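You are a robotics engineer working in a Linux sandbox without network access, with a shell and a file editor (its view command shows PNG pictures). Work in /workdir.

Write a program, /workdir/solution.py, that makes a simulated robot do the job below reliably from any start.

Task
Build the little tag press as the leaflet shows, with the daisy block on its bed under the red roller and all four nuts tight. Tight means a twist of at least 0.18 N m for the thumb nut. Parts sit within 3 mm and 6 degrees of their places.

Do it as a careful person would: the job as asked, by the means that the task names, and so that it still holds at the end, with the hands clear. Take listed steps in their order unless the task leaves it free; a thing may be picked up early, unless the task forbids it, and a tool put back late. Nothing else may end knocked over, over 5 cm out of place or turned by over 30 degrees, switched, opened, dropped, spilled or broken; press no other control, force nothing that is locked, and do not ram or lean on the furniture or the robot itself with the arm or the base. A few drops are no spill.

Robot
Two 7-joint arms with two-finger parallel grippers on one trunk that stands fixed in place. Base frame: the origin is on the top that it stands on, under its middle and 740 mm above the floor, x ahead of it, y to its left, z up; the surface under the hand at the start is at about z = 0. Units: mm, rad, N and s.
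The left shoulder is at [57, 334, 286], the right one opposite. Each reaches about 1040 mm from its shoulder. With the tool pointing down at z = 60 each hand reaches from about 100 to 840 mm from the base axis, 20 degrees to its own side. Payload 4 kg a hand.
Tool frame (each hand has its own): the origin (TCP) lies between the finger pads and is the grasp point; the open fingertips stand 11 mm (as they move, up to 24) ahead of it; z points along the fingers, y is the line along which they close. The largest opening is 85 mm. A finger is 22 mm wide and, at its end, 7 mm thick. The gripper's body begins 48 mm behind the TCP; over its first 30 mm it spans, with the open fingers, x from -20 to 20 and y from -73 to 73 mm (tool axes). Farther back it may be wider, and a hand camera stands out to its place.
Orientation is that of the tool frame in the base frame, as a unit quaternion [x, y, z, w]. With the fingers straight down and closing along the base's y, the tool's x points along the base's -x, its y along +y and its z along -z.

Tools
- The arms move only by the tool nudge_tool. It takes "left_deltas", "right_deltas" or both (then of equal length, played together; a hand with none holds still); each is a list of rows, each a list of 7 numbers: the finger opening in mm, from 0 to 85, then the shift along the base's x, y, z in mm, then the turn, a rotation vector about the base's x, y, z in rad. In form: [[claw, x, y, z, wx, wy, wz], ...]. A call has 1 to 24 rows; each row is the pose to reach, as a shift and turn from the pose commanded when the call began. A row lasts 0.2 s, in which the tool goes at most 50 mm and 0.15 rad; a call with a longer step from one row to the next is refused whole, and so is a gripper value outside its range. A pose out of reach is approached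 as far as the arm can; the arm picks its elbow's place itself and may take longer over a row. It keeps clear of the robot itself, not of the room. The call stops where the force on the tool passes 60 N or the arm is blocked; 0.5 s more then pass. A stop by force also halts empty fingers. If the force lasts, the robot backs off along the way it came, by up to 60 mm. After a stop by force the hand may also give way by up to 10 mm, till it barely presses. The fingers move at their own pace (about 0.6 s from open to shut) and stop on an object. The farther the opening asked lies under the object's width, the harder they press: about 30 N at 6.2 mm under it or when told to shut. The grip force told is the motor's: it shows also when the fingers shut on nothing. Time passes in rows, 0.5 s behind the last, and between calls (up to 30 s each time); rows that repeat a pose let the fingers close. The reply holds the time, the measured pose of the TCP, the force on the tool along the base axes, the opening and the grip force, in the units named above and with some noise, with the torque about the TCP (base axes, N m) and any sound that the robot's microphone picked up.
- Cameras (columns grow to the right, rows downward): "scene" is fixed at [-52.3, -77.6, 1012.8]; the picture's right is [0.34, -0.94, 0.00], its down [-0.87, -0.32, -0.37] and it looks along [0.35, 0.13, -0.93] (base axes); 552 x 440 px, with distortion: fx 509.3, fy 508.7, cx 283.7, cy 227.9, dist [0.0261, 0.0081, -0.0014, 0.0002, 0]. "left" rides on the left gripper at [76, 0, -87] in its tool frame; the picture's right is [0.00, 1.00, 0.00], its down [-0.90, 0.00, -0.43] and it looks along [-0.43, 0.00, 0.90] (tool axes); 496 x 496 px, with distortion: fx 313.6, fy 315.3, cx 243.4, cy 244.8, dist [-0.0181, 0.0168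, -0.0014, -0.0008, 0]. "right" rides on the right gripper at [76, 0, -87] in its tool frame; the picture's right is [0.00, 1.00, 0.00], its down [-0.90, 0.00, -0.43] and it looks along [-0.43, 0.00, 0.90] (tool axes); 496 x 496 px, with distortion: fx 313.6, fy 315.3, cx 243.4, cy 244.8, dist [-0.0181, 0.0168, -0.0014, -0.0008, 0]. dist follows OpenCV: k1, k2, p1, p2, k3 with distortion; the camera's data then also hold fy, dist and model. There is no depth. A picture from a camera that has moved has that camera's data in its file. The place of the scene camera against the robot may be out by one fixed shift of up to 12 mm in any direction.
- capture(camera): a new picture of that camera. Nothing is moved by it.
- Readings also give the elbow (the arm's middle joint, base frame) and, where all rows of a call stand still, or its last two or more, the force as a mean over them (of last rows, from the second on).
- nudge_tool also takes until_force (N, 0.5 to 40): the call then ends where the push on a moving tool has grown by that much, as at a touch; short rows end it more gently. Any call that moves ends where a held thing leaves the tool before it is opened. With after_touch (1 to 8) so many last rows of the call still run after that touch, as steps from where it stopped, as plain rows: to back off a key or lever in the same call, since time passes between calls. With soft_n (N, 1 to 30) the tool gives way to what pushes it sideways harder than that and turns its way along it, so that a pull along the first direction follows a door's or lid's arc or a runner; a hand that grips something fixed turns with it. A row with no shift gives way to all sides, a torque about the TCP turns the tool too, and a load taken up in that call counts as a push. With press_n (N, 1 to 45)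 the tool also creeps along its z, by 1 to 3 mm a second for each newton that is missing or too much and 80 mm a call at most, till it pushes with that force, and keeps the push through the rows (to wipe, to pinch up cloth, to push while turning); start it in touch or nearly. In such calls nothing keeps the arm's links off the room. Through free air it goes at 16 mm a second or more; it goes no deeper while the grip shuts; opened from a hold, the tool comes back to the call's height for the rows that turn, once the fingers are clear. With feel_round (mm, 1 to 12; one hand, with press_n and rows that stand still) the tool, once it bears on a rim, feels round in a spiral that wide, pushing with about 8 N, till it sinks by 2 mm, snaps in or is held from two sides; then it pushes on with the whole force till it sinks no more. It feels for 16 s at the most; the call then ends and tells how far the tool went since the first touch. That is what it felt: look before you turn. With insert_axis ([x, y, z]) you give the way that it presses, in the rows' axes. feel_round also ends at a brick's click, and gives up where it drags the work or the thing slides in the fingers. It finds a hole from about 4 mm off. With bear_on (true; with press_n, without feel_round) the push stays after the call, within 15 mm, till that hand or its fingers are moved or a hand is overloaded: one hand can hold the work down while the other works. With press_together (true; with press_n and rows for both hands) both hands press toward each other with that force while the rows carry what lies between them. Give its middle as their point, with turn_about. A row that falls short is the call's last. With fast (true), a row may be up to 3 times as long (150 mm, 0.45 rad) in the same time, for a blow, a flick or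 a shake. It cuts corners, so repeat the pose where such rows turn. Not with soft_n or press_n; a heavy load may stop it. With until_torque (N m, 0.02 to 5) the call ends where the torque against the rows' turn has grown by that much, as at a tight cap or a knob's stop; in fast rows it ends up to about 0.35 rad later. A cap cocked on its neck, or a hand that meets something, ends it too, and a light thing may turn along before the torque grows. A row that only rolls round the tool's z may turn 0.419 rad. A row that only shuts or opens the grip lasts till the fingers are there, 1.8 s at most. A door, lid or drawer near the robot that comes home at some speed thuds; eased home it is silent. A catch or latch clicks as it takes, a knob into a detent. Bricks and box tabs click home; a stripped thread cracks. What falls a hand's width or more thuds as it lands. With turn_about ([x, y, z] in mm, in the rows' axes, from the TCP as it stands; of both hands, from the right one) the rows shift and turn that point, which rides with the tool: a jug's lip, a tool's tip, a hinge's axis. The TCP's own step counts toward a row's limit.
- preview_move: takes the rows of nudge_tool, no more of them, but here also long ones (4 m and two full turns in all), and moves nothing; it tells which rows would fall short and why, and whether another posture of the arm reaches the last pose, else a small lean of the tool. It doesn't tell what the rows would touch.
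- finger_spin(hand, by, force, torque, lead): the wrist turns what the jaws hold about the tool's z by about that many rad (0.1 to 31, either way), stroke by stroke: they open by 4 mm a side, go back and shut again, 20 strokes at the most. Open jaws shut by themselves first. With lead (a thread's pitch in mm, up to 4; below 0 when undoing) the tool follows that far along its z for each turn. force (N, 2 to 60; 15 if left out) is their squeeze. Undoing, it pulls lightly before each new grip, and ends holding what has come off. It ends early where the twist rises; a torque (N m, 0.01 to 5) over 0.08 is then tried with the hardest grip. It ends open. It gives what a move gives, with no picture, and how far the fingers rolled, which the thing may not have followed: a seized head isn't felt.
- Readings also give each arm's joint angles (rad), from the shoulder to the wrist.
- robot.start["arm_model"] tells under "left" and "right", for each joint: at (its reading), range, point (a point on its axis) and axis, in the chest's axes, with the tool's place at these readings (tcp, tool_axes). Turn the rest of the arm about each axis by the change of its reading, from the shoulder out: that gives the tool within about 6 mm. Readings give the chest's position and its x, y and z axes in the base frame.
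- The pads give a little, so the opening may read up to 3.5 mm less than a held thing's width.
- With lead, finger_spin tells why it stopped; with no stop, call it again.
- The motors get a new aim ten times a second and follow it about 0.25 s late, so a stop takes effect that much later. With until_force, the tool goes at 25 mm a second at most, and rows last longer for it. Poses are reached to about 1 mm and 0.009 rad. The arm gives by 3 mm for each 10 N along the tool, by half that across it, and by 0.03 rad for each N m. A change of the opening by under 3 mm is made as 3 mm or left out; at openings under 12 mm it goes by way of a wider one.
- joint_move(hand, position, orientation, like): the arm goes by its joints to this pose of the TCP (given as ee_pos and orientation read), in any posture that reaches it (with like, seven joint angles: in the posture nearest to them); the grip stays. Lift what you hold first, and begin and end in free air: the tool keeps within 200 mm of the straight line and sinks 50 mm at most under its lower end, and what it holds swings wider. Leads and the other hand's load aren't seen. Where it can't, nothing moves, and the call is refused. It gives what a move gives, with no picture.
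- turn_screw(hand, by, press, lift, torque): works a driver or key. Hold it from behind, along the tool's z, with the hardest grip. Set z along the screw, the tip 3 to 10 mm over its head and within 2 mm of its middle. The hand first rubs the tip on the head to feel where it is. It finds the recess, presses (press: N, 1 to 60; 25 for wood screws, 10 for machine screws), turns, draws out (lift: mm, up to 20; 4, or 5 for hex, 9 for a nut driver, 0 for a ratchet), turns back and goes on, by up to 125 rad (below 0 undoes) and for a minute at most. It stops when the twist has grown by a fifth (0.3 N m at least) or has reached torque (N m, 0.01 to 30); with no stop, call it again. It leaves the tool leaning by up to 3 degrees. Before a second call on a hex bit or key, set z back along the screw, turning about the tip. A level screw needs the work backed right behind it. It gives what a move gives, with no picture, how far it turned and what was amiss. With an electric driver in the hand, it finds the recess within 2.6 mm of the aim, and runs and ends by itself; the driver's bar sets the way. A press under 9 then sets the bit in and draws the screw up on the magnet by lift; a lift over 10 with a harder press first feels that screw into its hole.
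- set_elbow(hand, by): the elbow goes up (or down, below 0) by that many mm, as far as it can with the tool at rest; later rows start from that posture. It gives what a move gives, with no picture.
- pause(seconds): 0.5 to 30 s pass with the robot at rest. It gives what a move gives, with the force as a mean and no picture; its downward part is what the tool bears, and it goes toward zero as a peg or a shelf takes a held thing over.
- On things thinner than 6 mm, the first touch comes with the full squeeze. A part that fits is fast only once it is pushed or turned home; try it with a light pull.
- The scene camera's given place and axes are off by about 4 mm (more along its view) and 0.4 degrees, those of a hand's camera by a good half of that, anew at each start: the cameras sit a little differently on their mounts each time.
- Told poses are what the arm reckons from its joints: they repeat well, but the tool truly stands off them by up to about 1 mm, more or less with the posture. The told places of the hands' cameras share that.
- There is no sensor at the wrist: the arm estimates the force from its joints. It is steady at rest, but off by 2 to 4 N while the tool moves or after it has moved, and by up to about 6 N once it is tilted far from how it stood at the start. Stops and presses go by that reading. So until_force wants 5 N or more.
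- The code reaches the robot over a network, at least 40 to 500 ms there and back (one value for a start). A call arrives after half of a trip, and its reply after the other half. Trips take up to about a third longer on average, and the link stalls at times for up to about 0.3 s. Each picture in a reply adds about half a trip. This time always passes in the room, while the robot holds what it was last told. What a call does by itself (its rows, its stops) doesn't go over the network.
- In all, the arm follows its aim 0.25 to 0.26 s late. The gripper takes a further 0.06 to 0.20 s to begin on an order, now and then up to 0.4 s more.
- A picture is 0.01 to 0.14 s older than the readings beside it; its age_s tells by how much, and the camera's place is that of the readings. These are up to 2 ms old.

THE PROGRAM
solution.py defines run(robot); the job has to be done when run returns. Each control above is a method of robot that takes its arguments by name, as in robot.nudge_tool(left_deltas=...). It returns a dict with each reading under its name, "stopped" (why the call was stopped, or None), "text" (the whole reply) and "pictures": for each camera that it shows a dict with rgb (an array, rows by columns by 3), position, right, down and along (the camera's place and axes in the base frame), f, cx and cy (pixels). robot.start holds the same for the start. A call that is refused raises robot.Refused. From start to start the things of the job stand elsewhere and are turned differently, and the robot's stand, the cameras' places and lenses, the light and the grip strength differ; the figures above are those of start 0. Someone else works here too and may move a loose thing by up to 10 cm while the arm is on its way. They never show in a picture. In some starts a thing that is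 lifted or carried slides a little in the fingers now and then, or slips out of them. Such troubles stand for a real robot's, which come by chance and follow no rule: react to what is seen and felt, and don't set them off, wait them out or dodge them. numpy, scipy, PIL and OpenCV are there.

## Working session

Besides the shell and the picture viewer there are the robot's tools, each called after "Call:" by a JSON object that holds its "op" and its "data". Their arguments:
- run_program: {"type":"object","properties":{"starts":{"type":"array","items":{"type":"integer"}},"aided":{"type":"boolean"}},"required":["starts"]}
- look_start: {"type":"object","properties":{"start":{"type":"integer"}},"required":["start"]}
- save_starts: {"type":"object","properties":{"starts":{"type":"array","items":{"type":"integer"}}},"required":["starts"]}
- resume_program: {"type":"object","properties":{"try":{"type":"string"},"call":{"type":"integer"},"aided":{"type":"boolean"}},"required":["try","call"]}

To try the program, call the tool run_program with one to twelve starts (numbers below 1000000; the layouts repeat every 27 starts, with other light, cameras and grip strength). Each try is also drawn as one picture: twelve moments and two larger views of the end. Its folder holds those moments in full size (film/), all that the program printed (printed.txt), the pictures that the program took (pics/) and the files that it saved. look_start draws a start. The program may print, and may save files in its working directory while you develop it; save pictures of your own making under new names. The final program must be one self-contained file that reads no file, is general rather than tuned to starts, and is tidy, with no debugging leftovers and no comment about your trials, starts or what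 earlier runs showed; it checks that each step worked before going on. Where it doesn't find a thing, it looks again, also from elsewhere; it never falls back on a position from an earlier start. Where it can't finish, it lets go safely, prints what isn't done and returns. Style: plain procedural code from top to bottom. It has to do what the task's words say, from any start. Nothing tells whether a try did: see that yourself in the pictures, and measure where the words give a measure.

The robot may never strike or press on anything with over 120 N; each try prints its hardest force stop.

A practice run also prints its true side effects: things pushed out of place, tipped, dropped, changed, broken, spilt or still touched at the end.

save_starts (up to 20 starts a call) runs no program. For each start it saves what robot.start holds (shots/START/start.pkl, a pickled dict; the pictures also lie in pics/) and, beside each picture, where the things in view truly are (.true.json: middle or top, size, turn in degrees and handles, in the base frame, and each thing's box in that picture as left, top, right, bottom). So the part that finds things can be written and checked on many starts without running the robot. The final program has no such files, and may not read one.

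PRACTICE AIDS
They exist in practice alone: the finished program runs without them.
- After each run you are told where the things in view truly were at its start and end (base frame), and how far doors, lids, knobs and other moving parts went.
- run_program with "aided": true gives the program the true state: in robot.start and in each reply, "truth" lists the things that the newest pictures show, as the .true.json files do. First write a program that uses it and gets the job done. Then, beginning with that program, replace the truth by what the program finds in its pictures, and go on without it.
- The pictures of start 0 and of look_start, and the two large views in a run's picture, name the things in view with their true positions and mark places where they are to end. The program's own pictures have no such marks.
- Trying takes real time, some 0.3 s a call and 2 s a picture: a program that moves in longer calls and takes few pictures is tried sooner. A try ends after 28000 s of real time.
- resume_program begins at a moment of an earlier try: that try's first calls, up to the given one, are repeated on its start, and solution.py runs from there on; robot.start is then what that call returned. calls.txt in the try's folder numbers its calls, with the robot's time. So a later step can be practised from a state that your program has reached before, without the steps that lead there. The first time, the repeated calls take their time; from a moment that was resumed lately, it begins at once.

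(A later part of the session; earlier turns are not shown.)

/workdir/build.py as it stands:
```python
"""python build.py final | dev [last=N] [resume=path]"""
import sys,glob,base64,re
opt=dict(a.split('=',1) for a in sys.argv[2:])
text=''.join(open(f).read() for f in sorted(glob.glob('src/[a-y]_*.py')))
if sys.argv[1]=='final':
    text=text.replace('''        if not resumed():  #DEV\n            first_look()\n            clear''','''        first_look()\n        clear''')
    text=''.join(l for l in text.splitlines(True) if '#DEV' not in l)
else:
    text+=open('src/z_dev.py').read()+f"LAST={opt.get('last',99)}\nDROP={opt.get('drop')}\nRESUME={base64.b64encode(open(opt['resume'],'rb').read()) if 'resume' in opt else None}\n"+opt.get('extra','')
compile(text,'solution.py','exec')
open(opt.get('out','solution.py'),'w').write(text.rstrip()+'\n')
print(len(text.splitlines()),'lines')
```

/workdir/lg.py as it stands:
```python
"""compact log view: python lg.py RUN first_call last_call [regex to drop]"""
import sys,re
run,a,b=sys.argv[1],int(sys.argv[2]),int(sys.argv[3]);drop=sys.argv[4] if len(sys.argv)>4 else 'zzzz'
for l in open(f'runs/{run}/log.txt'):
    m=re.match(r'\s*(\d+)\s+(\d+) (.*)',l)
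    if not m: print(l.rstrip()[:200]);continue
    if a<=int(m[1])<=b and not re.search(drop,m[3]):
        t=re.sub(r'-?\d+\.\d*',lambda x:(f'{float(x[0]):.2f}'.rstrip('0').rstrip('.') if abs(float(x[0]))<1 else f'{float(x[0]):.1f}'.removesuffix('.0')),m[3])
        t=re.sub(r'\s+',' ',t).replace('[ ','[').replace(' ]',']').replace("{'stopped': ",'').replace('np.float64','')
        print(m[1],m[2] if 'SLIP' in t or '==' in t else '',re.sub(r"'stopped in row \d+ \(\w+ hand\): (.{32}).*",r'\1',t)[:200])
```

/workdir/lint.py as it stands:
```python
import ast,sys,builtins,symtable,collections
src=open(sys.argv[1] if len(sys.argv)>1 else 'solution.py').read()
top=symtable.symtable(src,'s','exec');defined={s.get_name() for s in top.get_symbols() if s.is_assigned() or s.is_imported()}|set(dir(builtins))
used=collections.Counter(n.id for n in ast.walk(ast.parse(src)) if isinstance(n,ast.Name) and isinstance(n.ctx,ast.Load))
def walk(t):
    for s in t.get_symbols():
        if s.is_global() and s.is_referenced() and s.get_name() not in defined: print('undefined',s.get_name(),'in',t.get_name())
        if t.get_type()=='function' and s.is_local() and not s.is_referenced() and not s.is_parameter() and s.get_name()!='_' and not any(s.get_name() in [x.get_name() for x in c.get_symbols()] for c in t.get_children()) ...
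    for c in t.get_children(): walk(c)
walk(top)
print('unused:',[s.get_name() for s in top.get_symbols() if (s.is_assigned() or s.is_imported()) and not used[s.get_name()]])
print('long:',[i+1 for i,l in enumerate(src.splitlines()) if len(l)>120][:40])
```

```bash
cd /workdir && cat src/h_search.py
```

```text
# ---------------------------------------------------------------- getting about and looking round

KIT = {"frame": 2, "rubber": 1, "steel": 1, "bed": 1, "daisy": 1, "bearing": 2, "nut": 4, "pressure": 2, "bar": 2}
LOOKOUTS = [[(330, 120, 430, 3.14), (520, 60, 400, -0.2), (600, 330, 380, 0.1), (330, 400, 430, 0.2)],
            [(230, 60, 430, 2.6), (430, 190, 430, 1.0), (640, 200, 400, -0.3), (420, 480, 430, 1.6)]]
FURNITURE_HEIGHT = 320
ALOFT = 410
TRUST = 8
LEVEL_STARTS = [flat(x, y, yaw) for x, y, yaw in itertools.product((0, -3.5, 3.5), (0, -3.5, 3.5), (0, -0.04, 0.04))]


def load_pose():
    return tool_pose(state["hand"]) @ state["load"][1]


def follow(hand, goal):
    start = tool_pose(hand)
    if np.linalg.norm((goal - start)[:2, 3]) < 12 and np.linalg.norm(turn_between(start, goal)) < 0.25:
        return move(hand, [goal])
    opening = round(reading(hand, "opening") if state["load"] else state["claw"][hand])
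    way = find_way(hand, start, goal, opening, state["load"])
    note("way", hand, way and len(way), way and max(tool[2, 3] for tool in way))  #DEV
    return way is not None and move(hand, way[1:])


def aloft(hand, tool):
    """An easy pose high above this one."""
    root = shoulder(hand)[:2]
    offset = tool[:2, 3] - root
    upright = Rotation.align_vectors([-UP], [tool[:3, 2]])[0].as_matrix() @ tool[:3, :3]
    place = root + unit(offset) * np.clip(np.linalg.norm(offset), 300, 560)
    return pointing_down(*place, ALOFT, yaw_of(upright) + PI)


def rise(hand):
    """Takes a hand up into free air, straight up where no planned way leads there. Tells whether it is high enough."""
    if wrist_flipped(hand) or not follow(hand, aloft(hand, tool_pose(hand))):
        move(hand, [raised(tool_pose(hand), max(0, ALOFT - tool_pose(hand)[2, 3]))], until_force=20)
        if 200 < tool_pose(hand)[2, 3] < ALOFT - 50:
            swing_to(hand, aloft(hand, tool_pose(hand)))
    return tool_pose(hand)[2, 3] > ALOFT - 50


def travel(hand, goal):
    """Takes a hand, and what it holds, to a pose by a clear way. Tells whether it came there."""
    if hand != state["hand"]:
        if not travel(state["hand"], parked(state["hand"])):
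            raise Unfinished("one arm can't make way for the other")
        state["hand"] = hand
    raise_elbow(hand)
    for _ in range(3):
        before = state["reply"]
        if not wrist_flipped(hand) and follow(hand, goal):
            return True
        if state["reply"] is not before and state["reply"]["stopped"]:
            return False
        if wrist_flipped(hand) or not raise_elbow(hand, 8):
            break
    note("by the joints", reading(hand, "joint angles"))  #DEV
    if not rise(hand):
        return False
    return any(swing_to(hand, aloft(hand, below)) for below in (goal, tool_pose(hand))) and follow(hand, goal)


def scenery(but=None):
    """The known things that can hide others from a camera: the press first, the load last."""
    held = [(MODELS[state["load"][0]], load_pose())] if state["load"] else []
    return press_things(but) + loose_things(but) + state["fixed"][:1] + held


def viewpoints(point, away, seen_from):
    """Hands and tool poses whose camera looks at a point from that far, the best first."""
    choices = []
    for hand in [state["hand"]] if state["load"] else HANDS:
        room = obstacles(hand, known_things())
        for yaw, lean in itertools.product(np.arange(12) * PI / 6, (0, -0.3, 0.3)):
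            tool = pointing_down(0, 0, 0, yaw) @ pose(turn=(0, lean, 0))
            eye = point - away * tool[:3, :3] @ unit(MOUNT[:3, 2] - 0.12 * MOUNT[:3, 1])
            tool[:3, 3] = eye - tool[:3, :3] @ MOUNT[:3, 3]
            cost = strain(hand, tool)[0] + 4 * (hand != state["hand"]) + 3 * abs(lean)
            cost += np.linalg.norm(turn_between(tool_pose(hand), tool))
            cost += sum(12 * max(0, 1 - np.linalg.norm(eye - other) / (0.7 * away)) for other in seen_from)
            if np.isfinite(cost) and clearance(hand, tool, postures(hand, tool)[1][0], 85, room, state["load"]) > 20:
                choices.append((cost + 6 * hidden(point[None] + 15 * UP, eye, scenery())[0], hand, tool))
    return [choice[1:] for choice in sorted(choices, key=lambda choice: choice[0])]


def look_at(point, away, count, earlier=()):
    """Pictures of a place, each from a side that the others don't show."""
    views = []
    for _ in range(count):
        seen_from = [view["camera"][:3, 3] for view in [*earlier, *views]]
        for hand, tool in viewpoints(np.array(point, float), away, seen_from)[:3]:
            if not state["load"]:
                state["claw"][hand] = 85
            if travel(hand, tool):
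                views.append(look(hand))
                break
    return views


def survey(places):
    """Pictures of the whole table from both hands, which begin high up and end parked."""
    views = []
    for hand in HANDS[::-1]:
        lookouts = [pointing_down(x, SIDE[hand] * y, z, SIDE[hand] * yaw) for x, y, z, yaw in places]
        views += [look(hand) for tool in [*lookouts, parked(hand)] if swing_to(hand, tool)]
        if distance(tool_pose(hand), parked(hand)) > 15:
            raise Unfinished("an arm can't be parked")
    return views


def mount_cameras(views):
    """Measures how each camera sits on its hand, and corrects these views by it."""
    for hand in HANDS:
        own = [view for view in views if view["hand"] == hand]
        mounts = [mount for mount, _ in sorted(map(calibrate, own), key=lambda entry: -entry[1])[:3]]
        state["mount"][hand] = min(mounts, key=lambda mount: sum(distance(mount, other) for other in mounts))
        note("mount", hand, [mount[:3, 3].round(2).tolist() for mount in mounts])  #DEV
        for view in own:
            view["camera"] = view["tool"] @ state["mount"][hand]


def margins(mask):
    """How far each place of the ground map lies within this mask."""
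    return CELL * cv2.distanceTransform(np.pad(np.uint8(mask), 1), cv2.DIST_L2, 5)[1:-1, 1:-1]


def map_table(views):
    """Notes how far each place lies within the table's outline. Returns where the table shows bare."""
    bare = cv2.morphologyEx(np.uint8(seen_through(views, GROUND) > 0), cv2.MORPH_OPEN, np.ones((5, 5), np.uint8))
    _, labels, boxes, _ = cv2.connectedComponentsWithStats(bare)
    outline = np.zeros_like(bare)
    cv2.fillConvexPoly(outline, cv2.convexHull(cv2.findNonZero(np.uint8(labels == 1 + boxes[1:, 4].argmax()))), 1)
    state["inland"] = margins(outline)
    return bare > 0


def fence_off(leaflet):
    """Points that stand for any furniture round the table, but for the side that the leaflet is read from."""
    places = GROUND[::5, ::5].reshape(-1, 3)
    inside = GROUND[state["inland"] > 0]
    beyond, nearest = cKDTree(inside).query(places)
    outside = (beyond > 25) & (unit(places - inside[nearest]) @ leaflet[:3, 0] > -0.85)
    walls = [places[outside & (beyond < 60)] + height * UP for height in range(0, FURNITURE_HEIGHT, 25)]
    return np.vstack([*walls, places[outside] + FURNITURE_HEIGHT * UP])


def on_table(place):
    return -170 < place[0] < 1000 and abs(place[1]) < 720 and state["inland"][cell_of(place)] > 0


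def before_leaflet(place):
    ahead, aside, _ = apply(inverse(state["fixed"][0][1]), place)
    return on_table(place) and (ahead < 0 or ahead < 260 and abs(aside) > 210)


def sightings_by_shape(views, kind, rests):
    """The clear sightings of a kind among all that isn't known yet, for when the light has changed its colour."""
    views = [{**view, "any colour": True} for view in views]
    found = best_sightings(views, kind, rests, known_things(), before_leaflet)
    return [frame for merit, frame in found if merit > 1.3 * SURE]


def find_kit(views):
    """Finds the base, the leaflet and the parts, and notes how much bare table there is round each place."""
    bare = map_table(views)
    bases = best_sightings(views, "base", [pose()], wanted=on_table)
    if not bases:
        raise Unfinished("the base isn't to be seen")
    state["press"] = bases[0][1]
    leaflet = find_leaflet(views, state["press"])
    state["fence"] = fence_off(leaflet)
    state["fixed"] = [(MODELS["leaflet"], leaflet), (MODELS["stand"], pose()), (MODELS["easels"], leaflet)]
    for kind, count in KIT.items():
        found = best_sightings(views, kind, [pose((0, 0, ON_REST.get(kind, 0)))], scenery(), before_leaflet)
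        note("found", kind, [(round(merit, 2), vec(frame)[[0, 1, 5]].round().tolist()) for merit, frame in found[:count + 1]])  #DEV
        places = [frame for merit, frame in found if merit > 0.7 * SURE][:count]
        state["parts"] += [{"kind": kind, "pose": frame, "seat": None, "failed": [], "doubt": -TRUST}
                           for frame in places + [None] * (count - len(places))]
    rollers = [part["pose"] for part in state["parts"] if part["kind"] in ON_REST and part["pose"] is not None]
    if len(rollers) == 2 and distance(*rollers) < 80:
        state["fixed"].append((MODELS["rest"], flat(*np.mean(rollers, 0)[:2, 3], yaw_of(rollers[0]))))
    for part in state["parts"]:
        if part["pose"] is None:
            upright = [pose((0, 0, ON_REST.get(part["kind"], 0)))]
            part["pose"] = next(iter(sightings_by_shape(views, part["kind"], upright)), None)
            note("by shape", part["kind"], part["pose"] is not None and vec(part["pose"]))  #DEV
    for shape, frame in loose_things():
        bare |= np.linalg.norm(GROUND[..., :2] - frame[:2, 3], axis=2) < shape["radius"] + 15
    bare &= apply(inverse(leaflet), GROUND)[..., 0] < 200
    state["bare"] = margins(bare)


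def first_look():
    for hand in HANDS:
        move(hand, [raised(tool_pose(hand), 400 - tool_pose(hand)[2, 3])])
    if not swing_to("left", parked("left")):
        raise Unfinished("an arm can't be parked")
    views = survey(LOOKOUTS[0])
    mount_cameras(views)
    find_kit(views)
    if not measure_press(look_at(state["press"][:3, 3], 280, 1)):
        find_press()


def turned_over(kind, frame):
    return frame @ pose(MODELS[kind]["middle"], PI * X) @ pose(-MODELS[kind]["middle"])


def right_way_up(view, part, frame):
    """A part's measured pose, turned over if the pictures have come to speak for its notch being at the other end.

    Its doubt sums up how many more edges are for that than against it. Earlier pictures weigh TRUST at the most.
    """
    kind, frames = part["kind"], (frame, turned_over(part["kind"], frame))
    if kind in ("bearing", "pressure"):
        kept, turned = (evidence([view], kind, each, scenery(part))[0] for each in frames)
        part["doubt"] += turned - kept
        note("way up", kind, turned - kept, part["doubt"], "TURNED" * int(part["doubt"] > 0))  #DEV
    frame, part["doubt"] = frames[int(part["doubt"] > 0)], -min(abs(part["doubt"]), TRUST)
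    return frame


def confirm(view, part):
    """Measures a loose part again. Tells whether the picture shows it where it was thought to be."""
    kind, others = part["kind"], scenery(part)
    colours = colour_map(view, kind)
    guesses = [part["pose"], slide_onto_colour(view, colours, kind, part["pose"])[1]]
    frame, share = max((settle(view, kind, guess, others, 3) for guess in guesses), key=lambda entry: entry[1])
    middle = pose(apply(frame, MODELS[kind]["middle"]), yaw_of(frame) * UP)
    guesses = [middle @ start @ inverse(middle) @ frame for start in LEVEL_STARTS]
    frame, share = max((settle(view, kind, guess, others, 1.5) for guess in guesses), key=lambda entry: entry[1])
    frame, share = settle(view, kind, frame, others, 1.5)
    match = colour_match(view, colours, kind, frame)
    note("confirm", kind, vec(inverse(part["pose"]) @ frame), share, match)  #DEV
    keep("confirm", view, [(kind, frame)])  #DEV
    if share + 0.3 * match < 0.52:
        return False
    part["pose"] = right_way_up(view, part, frame)
    return True


def things_near(point, reach):
    return [(shape, frame) for shape, frame in known_things() if shape is not MODELS["easels"]
            and np.linalg.norm(apply(frame, shape["cloud"]) - point, axis=1).min() < reach]


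def identify(views, kind, place, guesses):
    """The pose of a part that these close pictures show near a place, lying in any way, or None."""
    others, middle = things_near(place, 170), MODELS[kind]["middle"]
    rests = likely_poses(kind, place)
    resting = best_sightings(views, kind, rests, scenery(), lambda spot: np.linalg.norm(spot - place) < 80)
    guesses = [*guesses, *(frame for _, frame in resting[:3])]
    volume, corner, clumps = coloured_places(views, kind, place, 112, others)
    for clump in sorted(clumps[:4], key=lambda clump: np.linalg.norm(clump - place))[:2]:
        guesses += poses_in_volume(volume, corner, kind, clump)
    guesses += [turned_over(kind, frame) for frame in guesses]
    twins = [apply(frame, middle) for shape, frame in others if shape is MODELS[kind]]
    frames = [brought_to_rest(kind, fit_freely(views, kind, frame, others)) for frame in guesses]
    rated = [(*evidence(views, kind, frame, others), frame) for frame in frames
             if all(np.linalg.norm(apply(frame, middle) - twin) > 12 for twin in twins)]
    rated.sort(key=lambda entry: -entry[0])
    note("identify", kind, len(guesses), [(round(e), round(c, 2), vec(frame).round().tolist()) for e, c, frame in rated[:3]])  #DEV
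    for view in views: keep("identify", view, [(kind, rated[0][2])] if rated else [])  #DEV
    return next((frame for _, certainty, frame in rated if certainty > 0.55), None)


def widening_search(near, views):
    """Adds pictures to views step by step: round a place, of the table, of the press, of the table from elsewhere.

    After each step it yields the place that was looked at, or None for the table.
    """
    for away, count in [(300, 2), (420, 3)] * (near is not None):
        views += look_at((*near[:2], 20), away, count, views)
        yield near
    for lookouts in LOOKOUTS[::-1]:
        state["claw"].update(left=85, right=85)
        views += survey(lookouts) if travel(state["hand"], parked(state["hand"])) else []
        yield None
        views += look_at(raised(state["press"], 20)[:3, 3], 330, 3, views)
        yield state["press"][:3, 3]


def leads(views, kind, centre, guesses):
    """Yields the places where these pictures suggest a part, the likeliest first, each with poses to try there."""
    middle, rests = MODELS[kind]["middle"], likely_poses(kind, centre)
    found = best_sightings(views, kind, rests, scenery(), before_leaflet)[:2]
    note("hunt", kind, len(views), [(round(merit, 2), vec(frame).round().tolist()) for merit, frame in found])  #DEV
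    for frame in [*(frame for merit, frame in found if merit > 1.5 * SURE), *guesses]:
        yield apply(frame, middle), []
    if centre is not None:
        clumps = coloured_places(views, kind, centre, 220, things_near(centre, 330))[2]
        note("clumps", np.array(clumps[:3]).tolist())  #DEV
        for clump in list(filter(before_leaflet, clumps))[:2]:
            yield clump, []
    for frame in (frame for merit, frame in found if merit > 0.5 * SURE):
        yield apply(frame, middle), []
    for frame in sightings_by_shape(views, kind, rests)[:2]:
        note("by shape", vec(frame))  #DEV
        yield apply(frame, middle), [frame]


def hunt(part, near=None, guesses=()):
    """Looks for a part that isn't where it was, going close to each place where the pictures suggest it."""
    kind, views, checked = part["kind"], [], []
    part.update(pose=None, doubt=0)
    for centre in widening_search(near, views):
        for place, hints in leads(views, kind, centre, guesses):
            if all(np.linalg.norm(place - other) > 35 for other in checked):
                checked.append(place)
                close = look_at(place, 220, 3)
                close += look_at(place, 340, 3 - len(close), close)
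                close += [view for view in views if well_shown(view, kind, pose(place))][:3 - len(close)]
                if close and np.linalg.norm((place - state["press"][:3, 3])[:2]) < 130:
                    measure_press(close)
                    hints += [state["press"] @ seat for seat in dict(STEPS)[kind]]
                part["pose"] = identify(close, kind, place, [*guesses, *hints]) if close else None
                if part["pose"] is not None:
                    for view in close:
                        part["pose"] = right_way_up(view, part, part["pose"])
                    return
    raise Unfinished(f"a {NAMES[kind]} can't be found")


def measure_press(views):
    """Measures the press again. Tells whether the pictures show it about where it was thought to be."""
    things, spread = press_things(), (3, 3, 0.1, 1e-4, 1e-4, 0.03)
    share, motion = best_fit(views, things, LEVEL_STARTS, spread, state["press"], scenery()[len(things):], 0.6)
    frame = motion @ state["press"]
    note("press", vec(inverse(state["press"]) @ frame), share)  #DEV
    keep("press", views[0], [("base", frame)])  #DEV
    if share > 0.4:
        state["press"] = flat(*frame[:2, 3], yaw_of(frame))
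    return share > 0.4


def find_press():
    """Looks for the press where it isn't found in its place."""
    views, old = [], state["press"]
    for _ in range(3):
        views += look_at(old[:3, 3], 400, 1, views)
        for _, frame in best_sightings(views, "base", [pose()], wanted=before_leaflet)[:3]:
            state["press"] = frame if abs(wrap(yaw_of(frame) - yaw_of(old))) < PI / 2 else frame @ flat(0, 0, PI)
            if measure_press(views[-1:]):
                return
        state["press"] = old
    raise Unfinished("the press can't be found")
```

```bash
cd /workdir && cat src/i_work.py
```

```text
# ---------------------------------------------------------------- handling the parts

NAMES = {"frame": "side frame", "steel": "steel roller", "bed": "press bed", "daisy": "daisy block",
         "bearing": "bearing block", "rubber": "rubber roller", "pressure": "pressure block", "bar": "bridge bar",
         "nut": "thumb nut"}
OVER_STUDS = 163
NUT_TWIST = 0.22


def tool_for(place):
    """The tool pose that brings the load to this place."""
    return place @ inverse(state["load"][1])


def fit_load(view, in_hand, spread, starts=(pose(),)):
    thing = MODELS[state["load"][0]], view["tool"] @ in_hand
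    share, motion = best_fit([view], [thing], starts, spread, view["tool"], scenery()[:-1])
    return share, inverse(view["tool"]) @ motion @ thing[1]


def gauge_load(view):
    """Measures a gripped part while it still stands, and how far from there the camera alone would put it."""
    kind, in_hand = state["load"]
    _, in_hand = fit_load(view, in_hand, (1.5, 0.5, 0.05, 0.01, 0.003, 0.02), [flat(x, 0) for x in (0, -2, 2)])
    _, seen = fit_load(view, in_hand, (2, 0.5, 3, 0.01, 0.02, 0.02))
    note("gauge", kind, vec(in_hand @ inverse(state["load"][1])), vec(seen @ inverse(in_hand)), _)  #DEV
    keep("gauge", view, [(kind, view["tool"] @ in_hand)])  #DEV
    state["load"] = kind, in_hand
    state["bias"] = seen @ inverse(in_hand) if distance(seen, in_hand) < 5 else pose()


def measure_load(view):
    """Measures how the load sits in the fingers. Tells whether it is seen there, about as it was gripped."""
    kind, seen = state["load"][0], state["bias"] @ state["load"][1]
    firm = fit_load(view, seen, (0.5, 0.5, 0.05, 0.01, 0.005, 0.02))
    slides = [pose((x, 0, z), turn * Y) for x in (0, -5, 5) for z in (0, 5, 11, 18) for turn in (0, -0.15, 0.15)]
    loose = fit_load(view, seen, (3, 0.5, 3, 0.01, 0.1, 0.02), slides[:1] if firm[0] > 0.75 else slides)
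    slid = loose[1] @ inverse(firm[1])
    changed = distance(slid, pose()) > 1.5 or np.linalg.norm(turn_between(pose(), slid)) > 0.015
    explained = [edges_explained(view, MODELS[kind], view["tool"] @ in_hand) for _, in_hand in (firm, loose)]
    share, seen = loose if changed and loose[0] > firm[0] + 0.11 and explained[1] > explained[0] else firm
    note("load", kind, vec(firm[1] @ inverse(state["bias"] @ state["load"][1])), firm[0], vec(slid), loose[0], "SLID" * (seen is loose[1]))  #DEV
    keep("load", view, [(kind, view["tool"] @ seen)])  #DEV
    if share < 0.3:
        return False
    state["load"] = kind, inverse(state["bias"]) @ seen
    slid = state["load"][1] @ state["plan"]["grip"]
    return distance(slid, pose()) < 7 and np.linalg.norm(turn_between(pose(), slid)) < 0.15


def lift_out(hand, place):
    """Lifts the load straight up till nothing is round it any more. Tells whether it came free."""
    kind, start, room = state["load"][0], tool_pose(hand), obstacles(hand, press_things())
    hemmed = [height for height in range(30, 160, 10) if part_gap(kind, raised(place, height), room) < 3]
    if not hemmed:
        return move(hand, [raised(start, 30)], step=10)
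    return move(hand, [raised(start, hemmed[-1] + 20)], step=5, until_force=20)


def take(plan):
    """Grips a part as planned and lifts it. Tells whether it is in the fingers."""
    part, hand, grip, width = plan["part"], plan["hand"], plan["grip"], plan["width"]
    planned = plan["from"] @ grip
    state["claw"][hand] = open_width(width)
    if not travel(hand, backed_off(planned)):
        part["failed"].append((hand, planned))
        return False
    part["pose"] = plan["from"]
    if not confirm(look(hand), part):
        hunt(part, plan["from"][:3, 3])
        return False
    place = part["pose"]
    goal = place @ grip
    if distance(goal, planned) > 6 or np.linalg.norm(turn_between(planned, goal)) > 0.15:
        return False
    move(hand, [backed_off(goal, 45), goal], step=5, until_force=10)
    off = inverse(tool_pose(hand)) @ goal
    note("at grip", vec(off), np.array(reading(hand, "ft_force")))  #DEV
    if distance(off, pose()) < 3 and -4 < set_claw(hand, 0) - width < 3:
        note("gripped", reading(hand, "opening"), reading(hand, "gripper_force"))  #DEV
        in_hand = pose(off[:3, 3] * (1, 0, 1), turn_between(pose(), off) * Y) @ inverse(grip)
        state.update(plan=plan, load=(part["kind"], in_hand))
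        part["pose"] = None
        gauge_load(look(hand))
        if lift_out(hand, place):
            return True
        move(hand, [goal], step=5, until_force=10)
    note("bad grip", reading(hand, "opening"))  #DEV
    state["load"] = None
    set_claw(hand, open_width(width))
    move(hand, [backed_off(tool_pose(hand))], step=15)
    part["failed"].append((hand, goal))
    hunt(part, place[:3, 3], [place])
    return False


def let_go(hand):
    """Opens a little, draws back and opens wider."""
    width, state["load"] = reading(hand, "opening"), None
    set_claw(hand, width + 8)
    move(hand, [backed_off(tool_pose(hand), 18)], step=8)
    state["claw"][hand] = open_width(width)
    move(hand, [backed_off(tool_pose(hand), BACK_OFF - 18)], step=25)


def set_down(hand, part, place):
    """Stands the load on the table. Tells whether it is there."""
    if not travel(hand, raised(tool_for(place), 20)):
        return False
    measure_load(look(hand))
    goal = raised(tool_for(place), max(0, 0.5 - lowest(tool_for(place), round(reading(hand, "opening")))))
    if move(hand, [raised(goal, 6)], step=5, until_force=10):
        move(hand, [raised(goal, -1)], step=1.5, until_force=6)
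    note("set down", vec(inverse(place) @ load_pose()))  #DEV
    if tool_pose(hand)[2, 3] - goal[2, 3] > 5:
        state["bare"] = np.minimum(state["bare"], np.linalg.norm(GROUND - place[:3, 3], axis=2) - 50)
        move(hand, [raised(goal, 40)], step=15)
        return False
    let_go(hand)
    part["pose"] = place
    return True


def put_away(hand, part):
    """Frees the hand of its load on a bare place nearby; where there is none, on whatever is under it."""
    room, width = obstacles(hand, known_things()), round(reading(hand, "opening"))
    for attempt in range(5):
        places, here = np.reshape(relay_places(part, load_pose()), (-1, 4, 4)), tool_pose(hand)
        tools = tool_for(places)
        costs = 10 * tools[:, 2, 2] - 8 * places[:, 2, 2] + np.maximum(0, -lowest(tools, width))
        costs += [distance(here, tool) / 30 + 2 * np.linalg.norm(turn_between(here, tool)) for tool in tools]
        costs += strain(hand, tools, backed_off(tools), raised(tools, 40)) if len(tools) else 0
        clear = (places[k] for k in np.argsort(costs)
                 if np.isfinite(costs[k]) and grip_gap(hand, tools[k], width, room) > 3)
        if any(set_down(hand, part, place) for place in itertools.islice(clear, attempt, attempt + 1)):
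            return
    height = underside(tool_pose(hand), width, state["load"])
    move(hand, [raised(tool_pose(hand), -height - 2)], step=5, until_force=8)
    place = load_pose()
    let_go(hand)
    hunt(part, place[:3, 3])


def hover(hand, seat, height):
    """Holds the load that high over its seat and measures both. Tells whether all is as it should be."""
    move(hand, [raised(tool_for(state["press"] @ seat), height)], step=5, until_force=14)
    view = look(hand)
    shown = measure_load(view) and measure_press([view])
    note("hover", vec(inverse(state["press"] @ seat) @ load_pose()))  #DEV
    return shown


def insert(hand, kind, seat):
    """Lowers the load into its seat. Tells whether it got all the way down."""
    entry, stop = ENTRY[kind] - seat[2, 3], state["plan"]["let go"]
    stages = [(entry + 3, 3, 10), (max(entry - 8, stop + 2), 2, 7)] + [(stop + 8, 5, 10)] * int(entry > stop + 17)
    stages.append((stop if stop and kind != "nut" else stop - 3, 1.5, 6))
    down = seat[2, 3] + stop + np.clip(entry - stop - 2.5, 2, 3.5)
    for aside in (0, 0, 1.2, -1.2):
        if not (hover(hand, seat, entry + 16) and hover(hand, seat, entry + 9)):
            break
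        goal = tool_for(state["press"] @ seat) @ pose((aside, 0, 0))
        all(move(hand, [raised(goal, height)], step=step, until_force=force) for height, step, force in stages)
        if down < load_pose()[2, 3] < down + 20:
            measure_load(look(hand))
        note("down", vec(inverse(state["press"] @ seat) @ load_pose()), np.array(reading(hand, "ft_force")))  #DEV
        if load_pose()[2, 3] < down:
            return True
        move(hand, [raised(tool_pose(hand), ENTRY[kind] + 16 - load_pose()[2, 3])], step=8)
    move(hand, [raised(tool_pose(hand), max(0, OVER_STUDS - load_pose()[2, 3]))], step=10)
    return False


def bring(hand, kind, seat):
    """Carries the load to a place high over its seat. Returns the seat, turned as suits the arm, or None."""
    for _ in range(3):
        choices = seat_choices(hand, kind, seat, state["load"][1])
        if not choices:
            return None
        seat = choices[0][1]
        if not travel(hand, raised(tool_for(state["press"] @ seat), OVER_STUDS - seat[2, 3])):
            return None
        view, expected = look(hand), state["press"]
        if not measure_load(view):
            return None
        if not measure_press([view]):
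            find_press()
        elif distance(expected, state["press"]) < 8:
            return seat
    return None


def look_down_at(hand, part, seat):
    """Rises over the press and measures a part near its seat. Returns its pose, or None where it isn't seen there."""
    move(hand, [raised(tool_pose(hand), max(0, 205 - tool_pose(hand)[2, 3]))])
    view, kind = look(hand), part["kind"]
    measure_press([view])
    place, starts, spread = state["press"] @ seat, [pose()], (1, 1, 1, 0.02, 0.02, 0.02)
    if kind == "nut":
        starts, spread = [pose(z * UP) for z in (0, 2.5, 5)], (0.1, 0.1, 1, 0.02, 0.02, 1e-4)
    elif kind == "bed":
        starts, spread = [flat(x, 0) for x in (0, -2, 2, -4, 4)], (1, 1, 0.3, 0.002, 0.002, 0.02)
    share, motion = best_fit([view], [(MODELS[kind], place)], starts, spread, place, scenery(part))
    frame = motion @ place
    note("in seat", kind, vec(inverse(state["press"] @ seat) @ frame), share)  #DEV
    keep("seat", view, [(kind, frame)])  #DEV
    return right_way_up(view, part, frame) if share > 0.5 else None


def lies_in(part, seat):
    """Whether a part's measured pose is that of this seat, either way round.

    A nut may still be up on its thread, and the bed anywhere along its supports.
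    """
    if part["pose"] is None:
        return False
    off, kind = inverse(state["press"] @ seat) @ part["pose"], part["kind"]
    axes = [2] if kind == "nut" else [0] if kind in ON_REST else [0, 2]
    in_line = all(abs(off[axis, axis]) > np.cos(0.1 if kind == "nut" else 0.06) for axis in axes)
    upright = off[2, 2] > 0 or kind in ("bar", *ON_REST)
    shift = apply(off, MODELS[kind]["middle"]) - MODELS[kind]["middle"]
    centred = np.linalg.norm(shift[:2] / ((45, 4) if kind == "bed" else 2.2)) < 1
    return in_line and upright and centred and -3 < shift[2] < (8 if kind == "nut" else 2.6)


def build_in(hand, part, seat):
    """Leaves the load in its seat, and measures where it then lies."""
    seat = bring(hand, part["kind"], seat)
    if seat is not None and insert(hand, part["kind"], seat):
        let_go(hand)
        part["pose"] = look_down_at(hand, part, seat)
        if not lies_in(part, seat):
            hunt(part, (state["press"] @ seat)[:3, 3], [state["press"] @ seat])


def carry_out(plan, seat):
    """Takes a part and brings it to the seat or to the place that the plan names. Finds it again if it falls."""
    part, hand = plan["part"], plan["hand"]
    note("== plan", part["kind"], hand, plan["cost"], vec(plan["from"]), vec(plan["grip"]), plan["relay"] is not None and vec(plan["relay"]))  #DEV
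    try:
        if take(plan) and measure_load(look(hand)):
            test_drop(plan, seat)  #DEV
            if plan["relay"] is None:
                build_in(hand, part, seat)
            else:
                set_down(hand, part, plan["relay"])
        if state["load"]:
            note("put away")  #DEV
            part["failed"].append((hand, plan["from"] @ plan["grip"]))
            put_away(hand, part)
    except Slipped:
        near, state["load"] = load_pose()[:3, 3], None
        note("SLIPPED", near, extras(state["reply"]))  #DEV
        set_claw(hand, open_width(plan["width"]))
        move(hand, [backed_off(tool_pose(hand), 50)], step=5, until_force=15)
        place = state["press"] @ seat
        hunt(part, near, [place] * int(np.linalg.norm((near - place[:3, 3])[:2]) < 40))


def slide(part):
    """Lays the shut fingers on a part that no hand can take, and slides it. Tells whether there was room to."""
    plan = plan_slide(part)
    if plan is None:
        return False
    hand, tool, shift = plan
    note("== slide", part["kind"], hand, vec(part["pose"]), vec(tool), shift)  #DEV
    state["claw"][hand], part["failed"] = 0, []
    if travel(hand, backed_off(tool)):
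        move(hand, [backed_off(tool, 12)], step=5, until_force=10)
        move(hand, [backed_off(tool, -4)], step=2, until_force=6)
        if distance(tool_pose(hand), tool) < 8:
            move(hand, [pose(shift) @ tool_pose(hand)], step=5, press_n=7)
            note("slid", vec(inverse(tool) @ tool_pose(hand)), np.array(reading(hand, "ft_force")))  #DEV
        move(hand, [backed_off(tool_pose(hand))], step=15)
    hunt(part, part["pose"][:3, 3] + shift, [pose(shift) @ part["pose"]])
    return True


def loose_parts(kind=None):
    return [part for part in state["parts"] if part["seat"] is None and kind in (None, part["kind"])]


def first_seat(part):
    return dict(STEPS)[part["kind"]][0]


def plan_aside(part, away_from=None):
    """A plan to move a part to a place on the table from where it can be fetched later, or None."""
    return plan_grip(part, first_seat(part), relay_places(part, part["pose"], away_from), direct=False)


def plan_by_relay(part, seat):
    """A plan that may lead over the table. A roller that no hand can take from above is tried from aslant."""
    lying = part["pose"]
    plans = [plan_grip(part, seat, relay_places(part, lying), stands_upright(part))]
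    if plans[0] is None and part["kind"] in ON_REST:
        for roll in (0.26, -0.26, 0.44, -0.44):
            part["pose"] = brought_to_rest(part["kind"], lying) @ pose(turn=roll * X)
            plans.append(plan_aside(part))
        part["pose"] = lying
    return cheapest(plans)


def cheapest(plans):
    return min(filter(None, plans), key=lambda plan: plan["cost"], default=None)


def choose(parts, seat):
    """The easiest plan to bring one of these parts nearer to its seat, or None."""
    plan = cheapest(plan_grip(part, seat) for part in parts if stands_upright(part))
    if plan and plan["cost"] <= RELAY_COST:
        return plan
    return cheapest([plan, *(plan_by_relay(part, seat) for part in parts)])


def make_room(part):
    """Moves a neighbour away from a part that no hand can take, or else slides the part. Tells whether it could."""
    near = [(other, other["pose"]) for other in loose_parts()
            if other is not part and other["pose"] is not None and distance(other["pose"], part["pose"]) < 170]
    near.sort(key=lambda entry: distance(entry[1], part["pose"]))
    blocker = None
    for other, _ in near[:4]:
        other["pose"] = None
        if plan_by_relay(part, first_seat(part)):
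            blocker = other
            break
    for other, place in near:
        other["pose"] = place
    if blocker and (plan := plan_aside(blocker, part["pose"][:3, 3])):
        carry_out(plan, first_seat(blocker))
        return True
    return slide(part)


def clear_round_press():
    """Moves those parts aside that the hands could no longer reach once the press has grown."""
    for part in loose_parts():
        earlier = [(MODELS[kind], state["press"] @ seat) for kind, seats in
                   itertools.takewhile(lambda step: step[0] != part["kind"], STEPS) for seat in seats]
        for _ in range(6):
            if part["pose"] is None or distance(part["pose"], state["press"]) > 300:
                break
            if plan_grip(part, None, in_the_way=earlier):
                break
            if plan := plan_aside(part):
                carry_out(plan, first_seat(part))
            elif not slide(part):
                break


def measure_bed(bed):
    """Measures where the bed lies along its supports, and the daisy block with it."""
    daisy = [part for part in state["parts"] if part["kind"] == "daisy" and part["seat"] is not None]
    starts, views = [flat(x, 0) for x in range(-44, 45, 2)], []
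    for _ in range(3):
        views += look_at(raised(state["press"], 60)[:3, 3], 220, 1, views)
        if views and measure_press(views[-1:]):
            place, things = place_of(bed), [(MODELS[part["kind"]], place_of(part)) for part in (bed, *daisy)]
            others = [thing for thing in scenery(bed) if not daisy or thing[0] is not MODELS["daisy"]]
            share, motion = best_fit(views[-1:], things, starts, (1, 1, 0.3, 0.002, 0.002, 0.02), place, others)
            seat = inverse(state["press"]) @ motion @ place
            note("bed", vec(seat), share)  #DEV
            keep("bed", views[-1], [("bed", motion @ place)])  #DEV
            if share > 0.5:
                bed["seat"] = flat(*seat[:2, 3], wrap(2 * yaw_of(seat)) / 2, bed["seat"][2, 3])
                for part in daisy:
                    part["seat"] = raised(bed["seat"], 10)
                return
    raise Unfinished("the press bed isn't to be seen on its supports")


def draw_bed(bed, seat):
    """Takes the bed by an end and draws it along its supports to this seat."""
    width, choices = 2 * MODELS["bed"]["half"][1], []
    for hand, end, a in itertools.product(HANDS, (-85, -81, 81, 85), BOTH):
        goal = state["press"] @ seat @ grip_pose(a * Y, -UP, width, np.array((end, 0, 1.5)))
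        start = pose((bed["seat"] - seat)[0, 3] * state["press"][:3, 0]) @ goal
        room = obstacles(hand, known_things(bed))
        gap = min(grip_gap(hand, tool, width, room) for tool in (start, goal))
        cost = strain(hand, start, goal, backed_off(start))[0] + 3 * (hand != state["hand"]) - 2 * min(gap, 4)
        choices += [(cost, hand, start, goal)] * int(gap > 0.3 and np.isfinite(cost))
    for _, hand, start, goal in sorted(choices, key=lambda choice: choice[0])[:3]:
        state["claw"][hand] = open_width(width)
        if travel(hand, backed_off(start)):
            if move(hand, [backed_off(start, 30), start], step=5, until_force=10):
                set_claw(hand, 0)
                move(hand, [goal], step=2, until_force=15)
                note("drawn", vec(inverse(start) @ tool_pose(hand)), reading(hand, "opening"), np.array(reading(hand, "ft_force")))  #DEV
            let_go(hand)
            return


def centre_bed():
    """Sees to it that the bed lies in the middle of the press. Returns its seat."""
    bed = next(part for part in state["parts"] if part["kind"] == "bed")
    for allowed in (1.3, 1.3, 1.8, 2.4):
        measure_bed(bed)
        if distance(bed["seat"], first_seat(bed)) < allowed:
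            return bed["seat"]
        draw_bed(bed, first_seat(bed))
    raise Unfinished("the press bed won't stay in the middle")


def find_some(kind):
    """The loose parts of a kind whose places are known, after a search if there is none."""
    if all(part["pose"] is None for part in loose_parts(kind)):
        rollers = [part["pose"] for part in loose_parts() if part["kind"] in ON_REST and part["pose"] is not None]
        hunt(loose_parts(kind)[0], rollers[0][:3, 3] if rollers and kind in ON_REST else None)
    return [part for part in loose_parts(kind) if part["pose"] is not None]


def install(kind, seat):
    """Puts one part of this kind into this seat. Returns that part."""
    for _ in range(20):
        if kind == "daisy":
            seat = raised(centre_bed(), 10)
        parts = find_some(kind)
        for part in parts:
            if lies_in(part, seat):
                part["seat"] = seat
                return part
        plan = choose(parts, seat)
        if plan is None:
            if not any(make_room(part) for part in parts):
                raise Unfinished(f"no hand can take a {NAMES[kind]}")
        elif len(plan["part"]["failed"]) <= 3 or not slide(plan["part"]):
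            carry_out(plan, seat)
    raise Unfinished(f"a {NAMES[kind]} won't go into its place")


def wring(hand):
    """Turns the nut between the fingers as far as the pads take it along. Shutting on it can turn it back a little."""
    set_claw(hand, 0)
    command("nudge_tool", **{hand + "_deltas": [[0, 0, 0, 0, 0, 0, -0.05 * k] for k in range(1, 7)]})
    set_claw(hand, 34)
    command("nudge_tool", **{hand + "_deltas": [[34, 0, 0, 0, 0, 0, 0.1 * k] for k in range(1, 4)]})
    nut_yaw(hand)  #DEV


def spin_down(hand):
    """Spins the nut between the fingers down and wrings it home. Tells whether it then bears the twist."""
    rolled = 0
    while rolled < 50:
        reply = command("finger_spin", hand=hand, by=31, force=15, torque=NUT_TWIST, lead=1.0)
        note("spin", extras(reply), vec(inverse(state["press"]) @ tool_pose(hand))[:3])  #DEV
        rolled = np.inf if reply["stopped"] else rolled + max(reply.get("fingers rolled", 0), 8)
    nut_yaw(hand)  #DEV
    wring(hand)
    reply = command("finger_spin", hand=hand, by=3, force=15, torque=NUT_TWIST)
    note("check", extras(reply))  #DEV
    nut_yaw(hand)  #DEV
    wring(hand)
    return "torque asked for" in str(reply["stopped"])


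def tighten(part):
    """Screws a nut that sits on its stud down till it is tight."""
    grip, seat = grips("nut")[0][0], part["seat"]
    for _ in range(4):
        choices = []
        for hand in HANDS:
            for cost, turned in seat_choices(hand, "nut", seat, inverse(grip)):
                roll = np.linalg.norm(turn_between(tool_pose(hand), state["press"] @ turned @ grip))
                choices.append((cost + roll + 5 * (hand != state["hand"]), hand, turned))
        _, hand, turned = min(choices, key=lambda choice: choice[0])
        state["claw"][hand] = 34
        if not travel(hand, raised(state["press"] @ turned @ grip, 55)):
            continue
        place = look_down_at(hand, part, seat)
        if place is not None:
            goal = raised(state["press"] @ turned @ grip, np.clip(place[2, 3] - seat[2, 3], 1, 5))
            tight = move(hand, [raised(goal, 25), goal], step=5, until_force=10) and spin_down(hand)
            place = look_down_at(hand, part, seat)
            if tight and place is not None and place[2, 3] < seat[2, 3] + 2.5:
                return
    raise Unfinished("a thumb nut won't get tight")


def withdraw():
    """Sets down what is still held and parks the working hand."""
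    hand = state["hand"]
    with contextlib.suppress(Unfinished, Slipped, state["robot"].Refused):
        if state["load"]:
            put_away(hand, state["plan"]["part"])
    state["load"] = None
    with contextlib.suppress(Unfinished, state["robot"].Refused):
        travel(state["hand"], parked(state["hand"]))


def run(robot):
    state.update(robot=robot, start=robot.start, reply=robot.start, hand="left", load=None, parts=[], fixed=[],
                 claw={hand: 85.0 for hand in HANDS}, mount={hand: MOUNT for hand in HANDS})
    to_do = [(kind, seat) for kind, seats in STEPS for seat in seats]
    try:
        if not resumed():  #DEV
            first_look()
            clear_round_press()
        while to_do:
            kind, seat = to_do[0]
            if checkpoint(kind, seat): to_do.pop(0); continue  #DEV
            if kind == "rubber":
                centre_bed()
            part = install(kind, seat)
            if kind == "nut":
                tighten(part)
            to_do.pop(0)
        test_bed()  #DEV
        centre_bed()
        print("The press is built.")
    except (Unfinished, robot.Refused) as reason:
        print(f"Stopped: {reason}. Not done:", ", ".join(NAMES[kind] for kind, _ in to_do))
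    if "fence" in state:
        withdraw()
```

```bash
cd /workdir && rm -rf /tmp/src_030 && cp -r src /tmp/src_030 && python build.py dev drop=0.25 'extra=tighten=lambda p:None' && python lint.py; df -h /workdir | tail -1; cat an.sh
```

```text
2369 lines
unused local rest edge
unused local cap ring
unused local petal make_models
unused local reach fit
unused local moved fit
unused local view fit
unused local centred sightings
unused local turn between
unused local shift between
unused local attitude between
unused local root clearance
unused local room seat_choices
unused local shape relay_places
unused local heights seating_costs
unused local more plan_grip
unused local top plan_slide
unused local spokes plan_slide
unused local middle confirm
unused local twins identify
unused local kind lift_out
unused local room lift_out
unused local here put_away
unused local m pack
unused local here nut_yaw
unused: []
long: [881, 1594, 1681, 1809, 2006, 2155, 2288, 2290, 2292, 2294, 2305, 2312, 2318, 2323, 2335, 2339, 2344, 2346, 2351]
/dev/vda        252G  4.9G   77G   6% /
#!/bin/bash
# anomalies per run: an.sh PREFIX
for r in runs/$1_*; do r=${r#runs/}; echo -n "${r#*start}: "; python lg.py $r 0 9000 | python -c "
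import sys,re
o=[];kind=''
for l in sys.stdin:
    w=l.split()
    if '== plan' in l: kind=w[4][:3]; o+=[w[0]+':relay-'+kind]*(0 if l.rstrip().endswith('False') else 0)
    for key,t in (('SLIPPED','SLIP'),('bad grip','badgrip'),('put away','putaway'),('== slide','slide'),('REFUSED','REFUSED'),('by the joints','joints'),('Traceback','CRASH'),('by shape','shape'),(' drawn','drawn'),('SOUND','sound'),('TEST DROP','test'),(' hunt ','hunt'),('short by','short')):
        if key in l: o.append(w[0]+':'+t+('-'+kind if t in('SLIP','badgrip','putaway','hunt') else ''))
    if w[1:2]==['check'] and 'torque asked' not in l: o.append(w[0]+':CHECK?')
    if w[1:2]==['down']:
        z=float(re.findall(r'-?[\d.]+',l.split('down')[1])[2])
        if z>8.5: o.append(f'{w[0]}:stuck-{kind}{z:.0f}')
print(*o)"; done
```

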